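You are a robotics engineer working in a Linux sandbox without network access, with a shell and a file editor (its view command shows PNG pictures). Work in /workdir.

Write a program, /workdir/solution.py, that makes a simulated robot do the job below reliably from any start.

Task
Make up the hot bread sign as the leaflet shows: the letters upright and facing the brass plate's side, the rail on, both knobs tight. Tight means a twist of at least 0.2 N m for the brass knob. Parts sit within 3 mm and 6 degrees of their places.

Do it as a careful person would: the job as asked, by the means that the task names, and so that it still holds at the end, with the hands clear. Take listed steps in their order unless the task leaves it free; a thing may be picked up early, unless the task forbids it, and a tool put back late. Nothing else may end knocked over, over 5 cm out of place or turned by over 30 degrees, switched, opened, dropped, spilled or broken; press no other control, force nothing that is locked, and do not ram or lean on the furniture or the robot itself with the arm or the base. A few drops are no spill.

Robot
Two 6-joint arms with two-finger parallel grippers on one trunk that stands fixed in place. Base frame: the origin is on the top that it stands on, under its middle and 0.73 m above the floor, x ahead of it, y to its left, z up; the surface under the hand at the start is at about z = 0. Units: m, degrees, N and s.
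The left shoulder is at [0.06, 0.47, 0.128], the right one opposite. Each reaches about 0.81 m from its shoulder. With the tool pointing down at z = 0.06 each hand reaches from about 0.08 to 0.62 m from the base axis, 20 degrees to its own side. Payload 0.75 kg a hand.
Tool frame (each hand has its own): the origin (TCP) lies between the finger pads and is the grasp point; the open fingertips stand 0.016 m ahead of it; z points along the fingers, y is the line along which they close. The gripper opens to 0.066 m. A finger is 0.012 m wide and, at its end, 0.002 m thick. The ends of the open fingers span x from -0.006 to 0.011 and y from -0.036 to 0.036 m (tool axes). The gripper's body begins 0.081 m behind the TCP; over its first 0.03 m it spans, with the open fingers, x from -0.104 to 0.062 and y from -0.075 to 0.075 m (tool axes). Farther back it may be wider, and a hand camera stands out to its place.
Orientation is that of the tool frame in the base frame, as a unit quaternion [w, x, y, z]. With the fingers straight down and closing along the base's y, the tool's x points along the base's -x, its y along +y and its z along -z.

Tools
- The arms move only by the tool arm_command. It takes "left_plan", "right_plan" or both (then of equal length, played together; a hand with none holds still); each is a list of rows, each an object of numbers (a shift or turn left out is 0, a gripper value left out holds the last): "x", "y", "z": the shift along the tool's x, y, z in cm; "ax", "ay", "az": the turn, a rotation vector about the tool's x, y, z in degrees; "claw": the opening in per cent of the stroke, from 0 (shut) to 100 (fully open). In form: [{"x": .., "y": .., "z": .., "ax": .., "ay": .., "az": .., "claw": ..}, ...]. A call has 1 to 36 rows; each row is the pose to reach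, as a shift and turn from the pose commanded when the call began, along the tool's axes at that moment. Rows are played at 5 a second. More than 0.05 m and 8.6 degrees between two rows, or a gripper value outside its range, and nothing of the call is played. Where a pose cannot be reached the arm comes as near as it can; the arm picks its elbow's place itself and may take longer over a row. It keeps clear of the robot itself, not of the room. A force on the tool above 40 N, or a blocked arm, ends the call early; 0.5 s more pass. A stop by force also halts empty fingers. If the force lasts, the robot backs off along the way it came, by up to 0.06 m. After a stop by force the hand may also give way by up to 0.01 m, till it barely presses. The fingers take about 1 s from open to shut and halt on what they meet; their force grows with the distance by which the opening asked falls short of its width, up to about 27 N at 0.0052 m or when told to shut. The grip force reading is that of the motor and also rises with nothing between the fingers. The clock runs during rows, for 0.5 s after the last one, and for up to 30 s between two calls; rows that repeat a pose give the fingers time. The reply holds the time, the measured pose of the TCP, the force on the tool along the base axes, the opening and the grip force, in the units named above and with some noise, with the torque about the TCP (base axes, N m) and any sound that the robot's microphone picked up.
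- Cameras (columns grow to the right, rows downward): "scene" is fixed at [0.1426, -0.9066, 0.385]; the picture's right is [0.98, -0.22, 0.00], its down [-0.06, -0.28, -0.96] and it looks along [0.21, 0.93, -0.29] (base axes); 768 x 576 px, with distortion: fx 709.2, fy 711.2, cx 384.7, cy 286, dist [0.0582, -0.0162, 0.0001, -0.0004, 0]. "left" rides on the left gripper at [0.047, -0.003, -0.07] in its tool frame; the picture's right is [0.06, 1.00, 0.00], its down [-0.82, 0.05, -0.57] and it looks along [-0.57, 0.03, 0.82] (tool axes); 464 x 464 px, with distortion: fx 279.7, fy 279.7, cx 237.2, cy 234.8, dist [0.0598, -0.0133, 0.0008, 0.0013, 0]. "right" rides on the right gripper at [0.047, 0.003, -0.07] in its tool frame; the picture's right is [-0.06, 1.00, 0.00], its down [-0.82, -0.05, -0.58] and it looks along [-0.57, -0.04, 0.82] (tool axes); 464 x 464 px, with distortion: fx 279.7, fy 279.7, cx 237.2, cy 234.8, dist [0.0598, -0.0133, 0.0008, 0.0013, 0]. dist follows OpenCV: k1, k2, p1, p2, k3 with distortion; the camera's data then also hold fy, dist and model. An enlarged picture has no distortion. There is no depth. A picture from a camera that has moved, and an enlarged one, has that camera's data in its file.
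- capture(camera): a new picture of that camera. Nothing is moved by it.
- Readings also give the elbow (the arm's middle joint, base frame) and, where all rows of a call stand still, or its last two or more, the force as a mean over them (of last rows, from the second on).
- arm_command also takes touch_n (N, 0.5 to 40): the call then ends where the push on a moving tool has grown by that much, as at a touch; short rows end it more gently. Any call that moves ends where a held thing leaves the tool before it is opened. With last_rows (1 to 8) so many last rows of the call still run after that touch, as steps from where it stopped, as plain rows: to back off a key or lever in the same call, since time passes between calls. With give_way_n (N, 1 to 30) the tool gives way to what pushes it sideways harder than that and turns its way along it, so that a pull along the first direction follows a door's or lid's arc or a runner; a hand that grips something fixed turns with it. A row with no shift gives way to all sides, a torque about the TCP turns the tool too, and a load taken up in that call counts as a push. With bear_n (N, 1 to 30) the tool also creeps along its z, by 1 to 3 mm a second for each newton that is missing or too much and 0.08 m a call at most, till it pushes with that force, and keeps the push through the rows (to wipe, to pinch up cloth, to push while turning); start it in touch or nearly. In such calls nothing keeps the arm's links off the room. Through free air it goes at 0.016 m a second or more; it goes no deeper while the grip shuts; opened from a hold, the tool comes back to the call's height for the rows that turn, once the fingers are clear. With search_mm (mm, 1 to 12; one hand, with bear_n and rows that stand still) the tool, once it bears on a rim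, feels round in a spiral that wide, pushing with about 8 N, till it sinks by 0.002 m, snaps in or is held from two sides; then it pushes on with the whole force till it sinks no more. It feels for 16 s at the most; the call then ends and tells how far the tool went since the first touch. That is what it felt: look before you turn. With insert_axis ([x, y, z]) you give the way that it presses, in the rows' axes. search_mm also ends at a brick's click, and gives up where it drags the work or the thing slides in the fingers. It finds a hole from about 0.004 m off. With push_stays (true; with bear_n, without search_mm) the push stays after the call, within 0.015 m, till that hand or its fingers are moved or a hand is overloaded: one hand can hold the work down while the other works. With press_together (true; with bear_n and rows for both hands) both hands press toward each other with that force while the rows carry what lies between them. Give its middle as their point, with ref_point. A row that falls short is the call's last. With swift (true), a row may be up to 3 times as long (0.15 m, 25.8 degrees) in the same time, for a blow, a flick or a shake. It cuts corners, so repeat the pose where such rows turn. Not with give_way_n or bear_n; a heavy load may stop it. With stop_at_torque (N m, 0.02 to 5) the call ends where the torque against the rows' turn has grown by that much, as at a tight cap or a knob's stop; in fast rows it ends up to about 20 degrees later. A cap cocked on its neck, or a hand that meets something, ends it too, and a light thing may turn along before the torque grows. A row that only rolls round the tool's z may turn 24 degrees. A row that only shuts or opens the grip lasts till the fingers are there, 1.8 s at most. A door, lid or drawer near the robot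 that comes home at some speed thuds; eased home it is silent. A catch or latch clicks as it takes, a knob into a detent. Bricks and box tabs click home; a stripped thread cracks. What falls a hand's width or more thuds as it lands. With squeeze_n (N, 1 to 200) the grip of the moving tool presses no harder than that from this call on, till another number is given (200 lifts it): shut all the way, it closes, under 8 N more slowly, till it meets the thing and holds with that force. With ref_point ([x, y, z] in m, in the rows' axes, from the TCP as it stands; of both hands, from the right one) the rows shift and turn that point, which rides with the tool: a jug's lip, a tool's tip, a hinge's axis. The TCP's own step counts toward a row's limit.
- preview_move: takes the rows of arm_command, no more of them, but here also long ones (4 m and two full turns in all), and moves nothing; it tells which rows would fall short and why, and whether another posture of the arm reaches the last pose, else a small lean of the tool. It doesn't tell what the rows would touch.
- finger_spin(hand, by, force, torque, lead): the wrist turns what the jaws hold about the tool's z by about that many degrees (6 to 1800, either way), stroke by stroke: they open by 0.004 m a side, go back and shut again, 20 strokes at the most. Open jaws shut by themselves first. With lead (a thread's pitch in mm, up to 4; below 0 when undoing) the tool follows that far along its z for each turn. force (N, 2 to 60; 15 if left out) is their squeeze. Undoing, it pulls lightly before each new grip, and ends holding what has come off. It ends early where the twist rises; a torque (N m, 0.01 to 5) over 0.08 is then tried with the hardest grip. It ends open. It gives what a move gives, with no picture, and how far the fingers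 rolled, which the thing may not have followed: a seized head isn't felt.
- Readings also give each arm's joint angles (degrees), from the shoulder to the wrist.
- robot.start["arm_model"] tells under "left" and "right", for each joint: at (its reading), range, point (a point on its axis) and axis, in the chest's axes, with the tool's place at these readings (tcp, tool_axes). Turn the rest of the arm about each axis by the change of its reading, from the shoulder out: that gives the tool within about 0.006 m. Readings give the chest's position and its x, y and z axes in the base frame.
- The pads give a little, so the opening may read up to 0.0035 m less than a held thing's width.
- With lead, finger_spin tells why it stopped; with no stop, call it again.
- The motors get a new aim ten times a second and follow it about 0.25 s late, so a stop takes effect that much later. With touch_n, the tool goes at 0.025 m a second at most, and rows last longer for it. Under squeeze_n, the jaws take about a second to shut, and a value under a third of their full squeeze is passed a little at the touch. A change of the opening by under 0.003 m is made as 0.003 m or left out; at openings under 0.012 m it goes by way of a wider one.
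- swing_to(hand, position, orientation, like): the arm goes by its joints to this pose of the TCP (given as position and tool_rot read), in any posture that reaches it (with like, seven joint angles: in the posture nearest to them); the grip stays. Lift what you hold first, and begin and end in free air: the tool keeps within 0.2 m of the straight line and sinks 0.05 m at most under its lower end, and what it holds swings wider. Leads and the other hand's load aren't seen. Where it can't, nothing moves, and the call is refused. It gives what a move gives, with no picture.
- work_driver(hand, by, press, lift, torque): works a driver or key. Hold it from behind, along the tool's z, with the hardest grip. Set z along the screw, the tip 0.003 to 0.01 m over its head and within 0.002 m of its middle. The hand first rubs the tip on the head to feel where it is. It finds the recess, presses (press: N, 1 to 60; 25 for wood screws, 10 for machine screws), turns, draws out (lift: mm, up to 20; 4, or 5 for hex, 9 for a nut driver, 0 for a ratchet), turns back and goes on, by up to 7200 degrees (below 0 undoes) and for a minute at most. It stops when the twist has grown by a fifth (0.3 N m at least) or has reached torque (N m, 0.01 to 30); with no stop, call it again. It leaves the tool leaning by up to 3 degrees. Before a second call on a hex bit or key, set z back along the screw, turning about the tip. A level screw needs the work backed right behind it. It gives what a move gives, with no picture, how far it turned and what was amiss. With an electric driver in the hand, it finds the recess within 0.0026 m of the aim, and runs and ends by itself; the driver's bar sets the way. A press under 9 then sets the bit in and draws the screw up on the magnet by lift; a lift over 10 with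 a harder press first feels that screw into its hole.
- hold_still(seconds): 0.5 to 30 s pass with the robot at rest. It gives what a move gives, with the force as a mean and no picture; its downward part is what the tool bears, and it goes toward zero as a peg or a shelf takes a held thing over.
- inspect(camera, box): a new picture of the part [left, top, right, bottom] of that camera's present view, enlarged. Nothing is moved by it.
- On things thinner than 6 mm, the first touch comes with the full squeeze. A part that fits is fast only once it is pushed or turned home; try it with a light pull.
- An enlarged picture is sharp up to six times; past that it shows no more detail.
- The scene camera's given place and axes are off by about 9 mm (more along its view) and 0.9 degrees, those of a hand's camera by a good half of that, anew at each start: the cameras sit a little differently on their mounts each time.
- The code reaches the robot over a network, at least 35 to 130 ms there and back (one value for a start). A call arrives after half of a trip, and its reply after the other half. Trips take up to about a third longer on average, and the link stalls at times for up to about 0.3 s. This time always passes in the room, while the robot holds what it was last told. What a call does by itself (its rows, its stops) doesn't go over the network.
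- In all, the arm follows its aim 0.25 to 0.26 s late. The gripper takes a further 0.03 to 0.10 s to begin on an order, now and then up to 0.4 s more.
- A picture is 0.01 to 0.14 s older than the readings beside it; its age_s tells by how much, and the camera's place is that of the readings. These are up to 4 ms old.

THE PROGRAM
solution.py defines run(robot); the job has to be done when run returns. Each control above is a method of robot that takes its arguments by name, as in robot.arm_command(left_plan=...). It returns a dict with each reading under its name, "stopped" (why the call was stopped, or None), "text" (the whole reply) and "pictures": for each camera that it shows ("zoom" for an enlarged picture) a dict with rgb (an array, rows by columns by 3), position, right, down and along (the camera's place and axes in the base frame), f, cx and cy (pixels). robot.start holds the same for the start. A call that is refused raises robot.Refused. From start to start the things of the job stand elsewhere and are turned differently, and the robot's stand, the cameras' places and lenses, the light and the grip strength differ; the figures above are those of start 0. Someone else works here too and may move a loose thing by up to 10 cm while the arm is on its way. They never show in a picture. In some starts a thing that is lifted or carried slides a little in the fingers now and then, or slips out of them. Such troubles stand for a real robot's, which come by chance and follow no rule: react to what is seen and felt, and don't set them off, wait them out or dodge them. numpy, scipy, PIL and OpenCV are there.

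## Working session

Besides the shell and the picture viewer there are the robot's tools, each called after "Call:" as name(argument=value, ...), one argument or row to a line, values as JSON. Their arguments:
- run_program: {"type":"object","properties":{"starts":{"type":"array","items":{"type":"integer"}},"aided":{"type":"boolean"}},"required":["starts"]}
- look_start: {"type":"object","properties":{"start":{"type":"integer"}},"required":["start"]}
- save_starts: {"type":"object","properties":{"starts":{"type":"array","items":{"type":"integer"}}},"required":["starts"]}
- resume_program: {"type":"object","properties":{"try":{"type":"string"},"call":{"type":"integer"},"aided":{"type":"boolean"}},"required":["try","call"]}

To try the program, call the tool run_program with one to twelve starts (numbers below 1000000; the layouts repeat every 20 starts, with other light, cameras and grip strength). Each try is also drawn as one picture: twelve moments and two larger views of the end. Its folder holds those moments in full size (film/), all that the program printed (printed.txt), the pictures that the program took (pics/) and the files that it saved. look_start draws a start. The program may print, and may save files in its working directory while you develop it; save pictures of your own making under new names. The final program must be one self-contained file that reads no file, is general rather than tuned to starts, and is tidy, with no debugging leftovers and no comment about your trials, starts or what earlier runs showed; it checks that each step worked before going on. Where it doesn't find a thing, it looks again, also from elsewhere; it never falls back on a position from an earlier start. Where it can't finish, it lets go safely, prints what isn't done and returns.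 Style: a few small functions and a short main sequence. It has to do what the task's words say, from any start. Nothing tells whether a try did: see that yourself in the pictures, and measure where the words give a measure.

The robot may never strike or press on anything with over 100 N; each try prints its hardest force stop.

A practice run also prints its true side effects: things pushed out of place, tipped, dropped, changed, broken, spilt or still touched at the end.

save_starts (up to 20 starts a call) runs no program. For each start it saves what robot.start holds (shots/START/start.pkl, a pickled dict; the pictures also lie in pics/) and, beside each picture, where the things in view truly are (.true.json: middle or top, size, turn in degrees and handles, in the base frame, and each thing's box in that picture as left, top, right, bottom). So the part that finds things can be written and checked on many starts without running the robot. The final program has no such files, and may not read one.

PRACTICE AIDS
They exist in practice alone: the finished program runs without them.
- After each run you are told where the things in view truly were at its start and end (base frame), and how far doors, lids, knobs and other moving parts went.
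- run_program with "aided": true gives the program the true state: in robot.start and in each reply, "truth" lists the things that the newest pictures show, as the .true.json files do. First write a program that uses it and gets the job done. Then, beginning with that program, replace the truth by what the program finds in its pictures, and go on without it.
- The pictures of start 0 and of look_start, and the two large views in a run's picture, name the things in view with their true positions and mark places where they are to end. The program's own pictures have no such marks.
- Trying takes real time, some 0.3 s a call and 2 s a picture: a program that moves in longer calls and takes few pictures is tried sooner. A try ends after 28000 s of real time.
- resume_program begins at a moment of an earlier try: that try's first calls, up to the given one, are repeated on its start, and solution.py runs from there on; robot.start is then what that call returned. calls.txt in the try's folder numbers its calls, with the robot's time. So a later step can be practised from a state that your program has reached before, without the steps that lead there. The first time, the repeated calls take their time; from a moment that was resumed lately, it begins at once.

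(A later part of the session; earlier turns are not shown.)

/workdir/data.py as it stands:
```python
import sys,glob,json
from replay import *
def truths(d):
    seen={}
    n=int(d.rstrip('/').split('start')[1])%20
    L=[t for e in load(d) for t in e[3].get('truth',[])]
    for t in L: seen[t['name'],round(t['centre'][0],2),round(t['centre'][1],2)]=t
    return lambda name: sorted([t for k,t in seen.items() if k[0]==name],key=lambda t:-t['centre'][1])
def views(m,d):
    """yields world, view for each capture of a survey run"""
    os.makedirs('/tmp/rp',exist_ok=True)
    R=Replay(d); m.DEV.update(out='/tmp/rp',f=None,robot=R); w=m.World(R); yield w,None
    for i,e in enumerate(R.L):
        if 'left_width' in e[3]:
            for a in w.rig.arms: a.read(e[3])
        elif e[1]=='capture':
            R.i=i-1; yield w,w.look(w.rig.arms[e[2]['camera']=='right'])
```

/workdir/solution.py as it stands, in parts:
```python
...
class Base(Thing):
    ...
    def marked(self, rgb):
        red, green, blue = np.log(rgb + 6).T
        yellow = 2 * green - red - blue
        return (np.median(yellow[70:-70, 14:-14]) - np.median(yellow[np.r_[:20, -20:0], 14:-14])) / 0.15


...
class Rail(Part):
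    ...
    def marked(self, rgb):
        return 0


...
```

```bash
cd /workdir && cat t_find.py t_leaf.py util.py; ls runs/017_start62/pics | head -80 | tr '\n' ' '
```

```text
from data import *
import time
m=module('solution.py'); globals().update({k:v for k,v in vars(m).items() if k[0]!='_' and k not in('run','load')})
m.overlay=lambda *a,**k:None
def one(d):
    g=truths(d); V=views(m,d); w,_=next(V); vs=[v for _,v in V][2:]; out=[d]
    tr={'base':[t['centre'] for t in g('sign base')],'rail':[t['centre'] for t in g('sign rail')],'rail rest':[t['centre'] for t in g('rail rest')],'knob':[t['centre'] for t in g('brass knob')],
        'letter rack':[apply(pose(t['centre'])@turn(z=t['yaw']),(0,.03,0)) for t in g('letter q tile')+g('letter p tile')],'leaflet':[apply(pose(t['centre'])@turn(z=t['yaw']),(0.05,-.028,0)) for t in g('leaflet')]}
    for th in (w.base,w.racks[0],w.rail,w.rest,w.leaflet,w.knobs[0]):
        line=[];good=[]
        for i,v in enumerate(vs):
            for p in sightings(w,v,th):
                e=min([norm(p[:2,3]-c[:2]) for c in tr[th.name]] or [0])/MM
                undo=w.belief.checkpoint(); R=[]
                for r in th.rests: R.append(lay(w,th,p@r,[v])[0]); undo()
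                w.lose(th); f=max(R,key=evidence); ok=f.share>.55 and f.count>30
                if ok: good.append((v,p))
                if ok or e<45: line.append(f"{i}{'' if ok and e<45 else '!' if ok else '-'}:{e:.0f}/{f.share*100:.0f}/{f.count}")
        r=None
        for (v,p),(v2,p2) in product(good,good):
            if norm(p[:3,3]-p2[:3,3])<.08 and norm(v.camera()[:3,3]-v2.camera()[:3,3])>.13:
                r=recognise(w,th,p,[v,v2])
                if r: break
        if th is w.base:
            for v in vs: w.sees(v,th)
        out.append(f"  {th.name[-5:]} {fmt(pose(th.centre(),th.pose()[:3,:3])) if r else r} {' '.join(line)}")
    return '\n'.join(' '.join(o.split()) for o in out)
if __name__=='__main__':
    import multiprocessing as mp
    cv2.setNumThreads(1)
    for r in mp.Pool(2).imap(one,sys.argv[1:]): print(r)
from data import *
m=module('solution.py'); globals().update({k:v for k,v in vars(m).items() if k[0]!='_' and k not in('run','load')})
ov=m.overlay; m.overlay=lambda *a,**k:None
S=[]
for d in ('runs/016_start50','runs/016_start51','runs/016_start52'):
    g=truths(d); V=views(m,d); w,_=next(V); vs=[v for _,v in V][2:]
    def make(t,x,off=np.eye(4)):
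        w.put(x,None,pose((*t['centre'][:2],t['foot_top_z'][0]))@turn(z=t['yaw'])@off,spread((.5,.5,.1),(.03,.03,.4))); return x
    L=[make(g('sign base')[0],w.base)]+[make(g(n)[0],r,shift(0,30,-6)) for n,r in zip(('letter q tile','letter p tile'),w.racks)]
    for v in vs:
        for x in L: w.sees(v,x)
    make(g('leaflet')[0],w.leaflet,shift(y=-96)); w.doubt(w.leaflet,spread((3,3,1),(0,0,.5))); S+=[(w,vs[i]) for i in (2,3,6,11)]
def score(p):
    SH=turn(x=p['a']); e=p['e']
    Leaflet.shape=Shape([([*apply(SH, oblong(0, p['L']/2, 0, 210, p['L']/2)), (-200, 125, 0), (200, 125, 0)], PAPER)],
        [mark(apply(SH, oblong(x*p['w'], (y0+y1)/2, 0, p['w']/2-e, (y1-y0)/2-e)), SH[:3, 2], PAPER, step=12) for x in (-1.5,-.5,.5,1.5) for y0,y1 in ((p['y0'],p['y1']),(p['y1'],p['y2']))], step=12)
    return np.array([w.fit(v,w.leaflet)[0].share for w,v in S])
p=dict(a=62,L=297,y0=9,y1=139,y2=268,w=100,e=2); b=score(p).mean()
for it in range(2):
  for k,st in dict(a=.7,L=1.5,y0=1.5,y1=1.5,y2=1.5,w=.5,e=.5).items():
    for sg in (1,-1):
        while True:
            q={**p,k:p[k]+sg*st}; s=score(q).mean()
            if s<=b: break
            p,b=q,s
  print(p,b,score(p))
import pickle,glob,cv2,numpy as np
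np.set_printoptions(precision=2,suppress=True,linewidth=200)
def load(d):
    out=[]
    with open(d+'/log.pkl','rb') as f:
        while True:
            try: out.append(pickle.load(f))
            except EOFError: break
    return out
def pic(e,c=None):
    r=e[3]; p=dict(r['pictures'][c or list(r['pictures'])[0]]); p['rgb']=cv2.imdecode(p['rgb'],1)
    return p
000_left.json 000_left.png 000_right.json 000_right.png 000_scene.json 000_scene.png 006_left.json 006_left.png 008_left.json 008_left.png 011_left.json 011_left.png 013_left.json 013_left.png 016_left.json 016_left.png 020_right.json 020_right.png 022_right.json 022_right.png 025_right.json 025_right.png 029_left.json 029_left.png 032_left.json 032_left.png 034_left.json 034_left.png 037_left.json 037_left.png 039_left.json 039_left.png 042_left.json 042_left.png 044_left.json 044_left.png 047_left.json 047_left.png 049_left.json 049_left.png 054_right.json 054_right.png 057_right.json 057_right.png 060_right.json 060_right.png 062_right.json 062_right.png 065_right.json 065_right.png 067_right.json 067_right.png 071_left.json 071_left.png 074_left.json 074_left.png 076_left.json 076_left.png 079_left.json 079_left.png 081_left.json 081_left.png 084_left.json 084_left.png 088_right.json 088_right.png 090_right.json 090_right.png 093_right.json 093_right.png 095_right.json 095_right.png 098_right.json 098_right.png 100_right.json 100_right.png 103_right.json 103_right.png 104_zoom.json 104_zoom.png 
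```

```bash
cd /workdir && grep -h calib runs/017_start{74,94,70,90}/dev.txt; grep " 2 True\| 2 False" runs/017_start70/dev.txt | cut -c1-140; grep -h " 2 False" runs/017_*/dev.txt | cut -c1-160; python3 - <<'E'
import glob,cv2,numpy as np
rows=[]
for d in sorted(glob.glob('runs/017_*')):
    R=np.zeros((100,12*66+700,3),np.uint8)
    for k,f in enumerate(sorted(glob.glob(d+'/p*_32.png'))): R[:96,k*66:k*66+64]=cv2.imread(f)
    for k,f in enumerate(sorted(glob.glob(d+'/p*_170.png'))): i=cv2.imread(f); R[k*50:k*50+48,792:792+340]=i[2:50]
    for k,f in enumerate(sorted(glob.glob(d+'/p*_100.png'))): i=cv2.imread(f); R[20:80,1136+k*175:1136+k*175+170]=i[:,:170]
    cv2.putText(R,d[-2:],(1140,14),0,.5,(0,255,255)); rows.append(R)
cv2.imwrite('pics/m.png',np.vstack(rows))
E
```

```text
15 calib left [-0.8 0.18 -0.36 2.32 -2.63 0.37] [0. 0.02 -0.01 -0.04 0.02 0. ] [-0.5 2.3 -0.1] [-0.2 0.5 0.3] play [0. 0. -0.1] [-0. 0. -0.]
22 calib right [-0.61 0.34 -0.69 0.78 -1.43 2.08] [0. -0. -0.02 -0.05 -0.06 0. ] [0.5 -0.3 -8.1] [-0.3 0. 0. ] play [-0.2 -0. -0.1] [-0. -0. 0.]
15 calib left [-0.65 0.42 -0.62 2.4 -2.52 0.26] [0. 0.01 -0.03 0. 0.03 0. ] [-0.1 1.6 10.8] [0.4 0.5 -0.4] play [0.2 0. -0.1] [-0. 0.1 -0.1]
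22 calib right [-0.83 0.5 -0.85 0.77 -1.51 1.71] [0. -0.01 -0.03 -0.06 0.12 0. ] [-1.1 -0.5 -7.4] [0.4 0.1 0.1] play [0.2 -0.1 -0.1] [0. 0. -0.]
13 calib left [-0.46 0.05 -0.1 2.03 1.48 -0.63] [-0. 0.01 0.01 0.2 -0.06 -0. ] [-3.3 -2.4 3.5] [0.3 0.2 0.3] play [-0.1 -0.1 -0.1] [0.1 0. 0.1]
20 calib right [-0.42 0.35 -0.4 -0.24 2.04 -0.02] [-0. -0.03 0.01 -0.17 0.08 -0. ] [2.2 5.5 2.5] [-0. -0.2 0.3] play [-0.1 -0.1 -0.2] [-0. -0. 0.1]
13 calib left [-0.45 0.1 -0.08 2.03 1.37 -0.75] [-0. 0. 0.01 0.24 -0.08 -0. ] [-3.8 -0.2 -0.5] [0.1 -0.1 -0.1] play [-0.1 0. -0.1] [0.1 0. 0. ]
20 calib right [-0.35 0.3 -0.43 -0.31 2.14 -0.19] [0. -0.02 -0.01 -0.09 0.06 0. ] [0.5 1.5 -1. ] [0.1 0. -0.1] play [-0.1 -0. -0.2] [-0. 0. 0.1]
7 recognise base 2 True 0.97/573 0.99/444 0.92/573 0.92/444 [207.5 92.4 -0. ] [-0. 0. 85.1]
25 recognise rail 2 True 0.91/211 0.42/260 0.95/208 0.94/253 0.90/202 0.48/255 [403.9 58.5 13. ] [90. 0. 85.2]
27 recognise rail rest 2 True 0.85/179 0.89/165 [343.7 68.2 -0. ] [0. -0. 90.8]
29 recognise knob 2 False 0.87/78 -0.00/72 [684. 156. 0.] [0. 0. 0.]
31 recognise knob 2 False 0.87/78 0.00/72 [684. 156. 0.] [0. 0. 0.]
35 recognise letter rack 2 True 0.62/472 0.69/477 0.27/476 0.24/475 0.97/474 0.97/470 0.31/471 0.20/473 [245.1 432.2 -0. ] [-0. 0. -105.5]
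37 recognise knob 2 True 1.00/62 1.00/62 [365.2 380.8 -0. ] [-0. -0. -0.7]
43 recognise leaflet 2 True 0.73/75 0.20/296 0.87/362 0.76/273 [455.4 130. 0.2] [-0. 0. -88.]
48 recognise knob 2 True 0.94/68 1.00/62 [248.1 -330.2 -0. ] [-0. -0. -1.2]
60 recognise letter rack 2 False 0.57/376 0.34/474 0.50/443 0.29/467 0.65/374 0.55/474 0.44/347 0.21/469 [128. -240. 0.] [0. 0. 77.1]
76 recognise letter rack 2 True 0.52/449 0.52/471 0.34/462 0.14/511 0.91/450 0.84/484 0.28/458 0.18/513 [121.6 -263.7 -0. ] [0. 0. -103.]
39 recognise knob 2 False 0.87/78 0.04/72 [748. 12. 0.] [0. 0. 0.]
33 recognise knob 2 False 0.87/78 -0.00/72 [712. 128. 0.] [0. 0. 0.]
31 recognise knob 2 False 0.87/78 -0.00/72 [740. 128. 0.] [0. 0. 0.]
29 recognise knob 2 False 0.87/78 -0.00/72 [684. 156. 0.] [0. 0. 0.]
31 recognise knob 2 False 0.87/78 0.00/72 [684. 156. 0.] [0. 0. 0.]
60 recognise letter rack 2 False 0.57/376 0.34/474 0.50/443 0.29/467 0.65/374 0.55/474 0.44/347 0.21/469 [128. -240. 0.] [0. 0. 77.1]
33 recognise knob 2 False 0.89/78 0.08/72 [744. 24. 0.] [0. 0. 0.]
29 recognise knob 2 False 0.87/78 0.12/72 [680. 152. 0.] [0. 0. 0.]
31 recognise knob 2 False 0.87/78 0.07/72 [676. 152. 0.] [0. 0. 0.]
60 recognise letter rack 2 False 0.65/375 0.60/473 0.43/447 0.20/470 0.65/377 0.81/473 0.53/341 0.18/470 [128. -244. 0.] [0. 0. 77.1]
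```

View /workdir/pics/m.png

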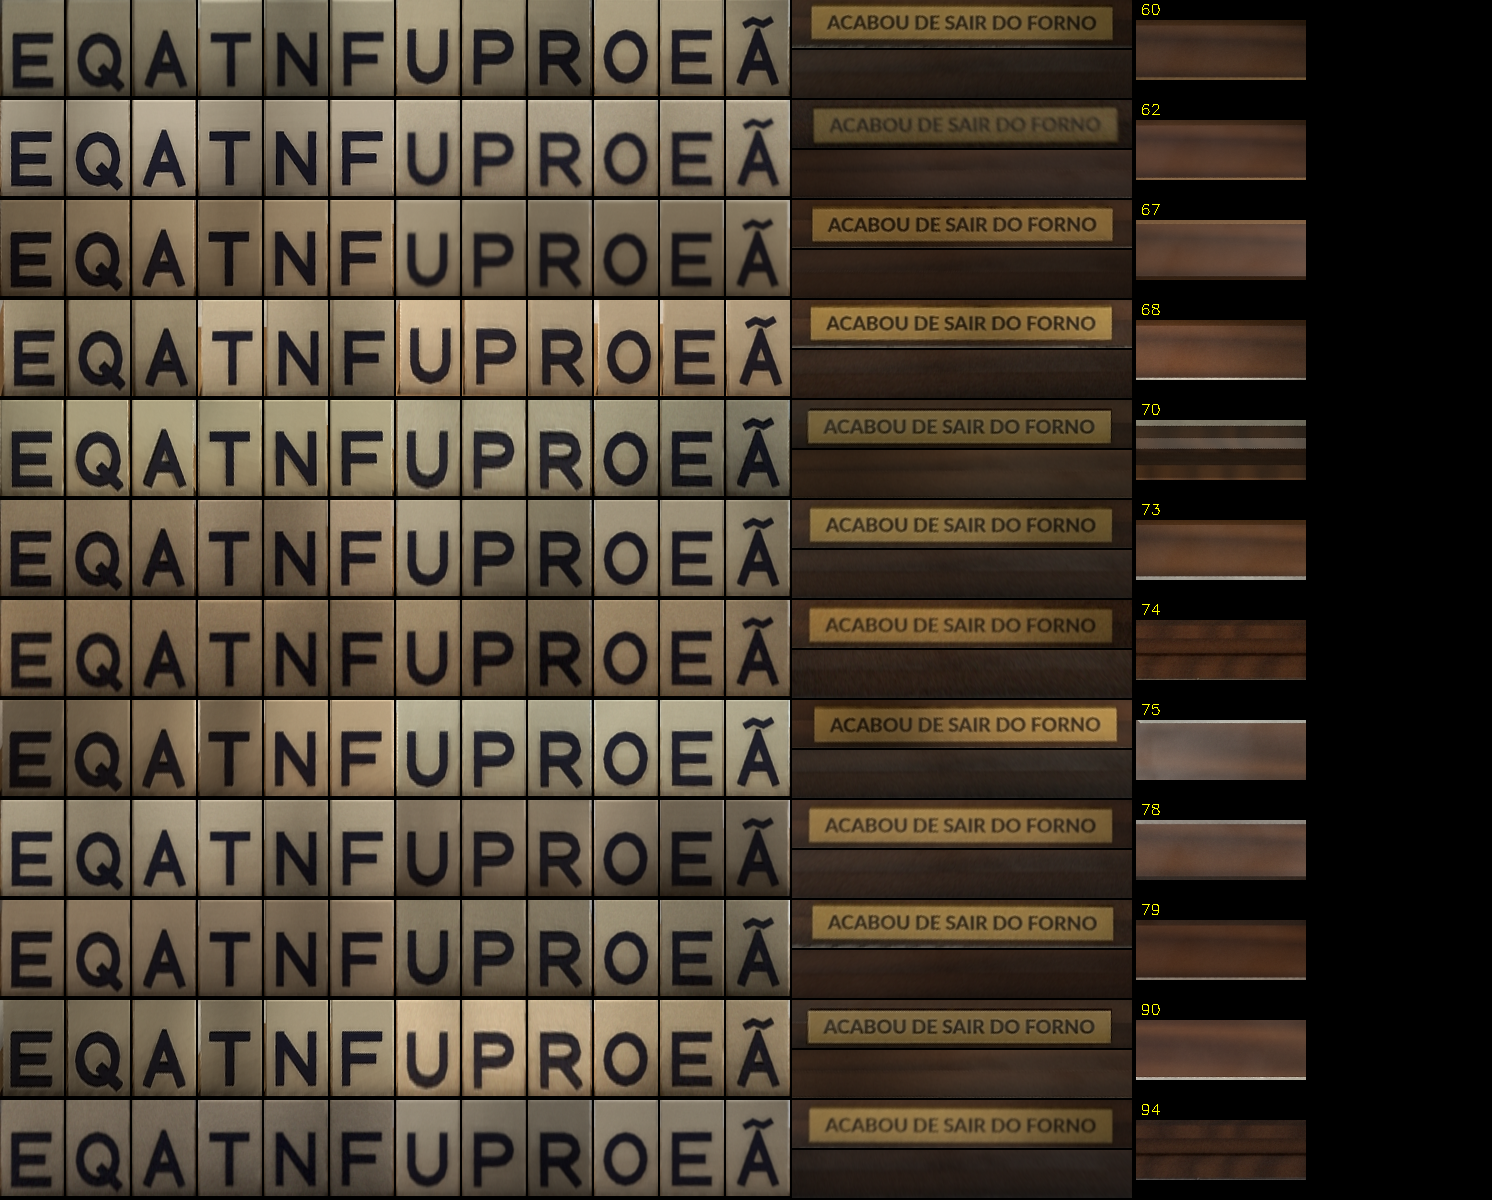

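```bash
cd /workdir && python3 - <<'E'
import glob,cv2,numpy as np
np.set_printoptions(precision=0,suppress=True,linewidth=250)
ims=[]
for f in sorted(glob.glob('runs/017_*/p*_100.png')):
    im=cv2.imread(f); p=np.log(im.astype(float).mean(2)+6).mean(1)
    g=p[2:]-p[:-2]; s=np.abs(p[4:]+p[:-4]-2*p[2:-2])
    print(f[14:16],(g[12:-12]*100).round(), round(s[12:-12].max(),3))
import solution as m
for d in sorted(glob.glob('runs/017_*')):
    print(d[-2:],[round(m.Base().marked(cv2.imread(f)[...,::-1].astype(float)),2) for f in sorted(glob.glob(d+'/p*_170.png'))],end=' ')
T=np.array([[cv2.imread(f).astype(float).mean(2) for f in sorted(glob.glob(d+'/p*_32.png'))] for d in sorted(glob.glob('runs/017_*'))])
T=(T/np.percentile(T,75,axis=(2,3),keepdims=True)).mean(0)
M=np.vstack([np.hstack(T[:6]),np.hstack(T[6:])]); M=cv2.cvtColor(cv2.resize((M*200).clip(0,255).astype(np.uint8),None,fx=4,fy=4),8)
for x in range(0,M.shape[1],32): M[:,x]=(0,0,255) if x%256==128 else (0,160,0)
for y in range(0,M.shape[0],32): M[y]=(0,0,255) if y%384==192 else (0,160,0)
cv2.imwrite('pics/m.png',M)
E
```

```text
60 [-1. -1. -3. -4. -4. -5. -3. -1.  0.  0.  0.  2.  3.  3.  3.  2.  2.  2.  2.  2.  2.  1.  1.  1.  1.  1.  1.  1.  1.  1.  0.  1.  0. -1.] 0.039
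62 [-2. -2. -3. -4. -5. -5. -3. -1. -0. -0.  0.  2.  3.  3.  3.  2.  2.  2.  2.  2.  2.  2.  1.  1.  1.  1.  1.  1.  1.  1.  1.  1.  1. -1.] 0.042
67 [-2. -3. -3. -3. -3. -1. -0. -0. -0.  0.  1.  2.  2.  1.  1.  1.  1.  1.  1.  1.  1.  1.  1.  0.  0.  0.  0.  0. -0.  0.  0. -0. -1. -1.] 0.026
68 [-2. -2. -3. -4. -4. -4. -3. -0.  0.  0.  0.  1.  2.  3.  3.  3.  2.  1.  2.  2.  1.  1.  1.  1.  1.  0.  0.  1.  1.  1.  1.  1.  0. -1.] 0.038
70 [   0.    1.    1.   -5.   59.   67.    2.   -1.   -0.   -0.   -0.   -1.   -1.    1.  -24. -101.  -67.    7.   -9.   -6.    2.   -0.    1.    4.    1.   -3.   -4.    2.    6.    4.   -5.   29.   40.    4.] 1.075
73 [-2. -3. -5. -5. -5. -4. -1. -0. -0.  0.  2.  3.  3.  3.  3.  3.  2.  2.  2.  2.  1.  1.  1.  1.  1.  1.  1.  1.  1.  1.  1.  1. -1. -2.] 0.038
74 [ -0.  -0.   0.  -1. -12. -16.  -2.   6.   6.   6.   5.   3.   3.   0.  -3.  -4.  -5.  -6. -13. -56. -63.   1.  58.  51.  13.   4.   4.   3.   1.  -0.   0.   3.   7.   4.] 1.209
75 [-1. -1. -1. -1. -1. -0. -0. -1. -0. -0. -0. -0. -0. -0. -0. -0. -0. -0. -0. -0.  0.  1.  1.  1.  1.  1.  2.  2.  2.  2.  2.  2.  2.  1.] 0.009
78 [-2. -3. -3. -3. -3. -2. -1. -1. -0.  0.  1.  2.  2.  1.  1.  1.  1.  1.  1.  1.  1.  1.  1.  0.  0.  0.  0.  0.  0.  0.  0. -0. -1. -2.] 0.022
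79 [-2. -2. -4. -5. -5. -5. -3. -1. -0. -0. -0.  2.  3.  3.  3.  2.  2.  2.  2.  2.  1.  1.  1.  1.  1.  1.  1.  1.  1.  1.  0.  1.  1. -1.] 0.034
90 [-2. -2. -2. -2. -2. -3. -3. -2. -2. -2. -2. -2. -1.  0.  0. -0. -0.  0.  0.  0.  0.  0.  0.  1.  1.  1.  1.  1.  1.  1.  2.  2.  2.  2.] 0.017
94 [ -0.   0.   0.  -1. -15. -17.  -0.   6.   6.   6.   5.   4.   2.  -0.  -1.  -3.  -6.  -6. -15. -57. -62.  10.  65.  46.  13.   7.   4.   1.   2.   1.   0.   2.   2.   0.] 1.274
60 [np.float64(2.26), np.float64(-0.0)] 62 [np.float64(1.57), np.float64(-0.01)] 67 [np.float64(2.24), np.float64(-0.01)] 68 [np.float64(2.4), np.float64(-0.01)] 70 [np.float64(1.78), np.float64(0.0)] 73 [np.float64(2.24), np.float64(0.0)] 74 [np.float64(2.09), np.float64(-0.01)] 75 [np.float64(2.16), np.float64(0.0)] 78 [np.float64(2.21), np.float64(-0.0)] 79 [np.float64(2.25), np.float64(0.08)] 90 [np.float64(1.82), np.float64(0.0)] 94 [np.float64(2.23), np.float64(-0.04)] 
```

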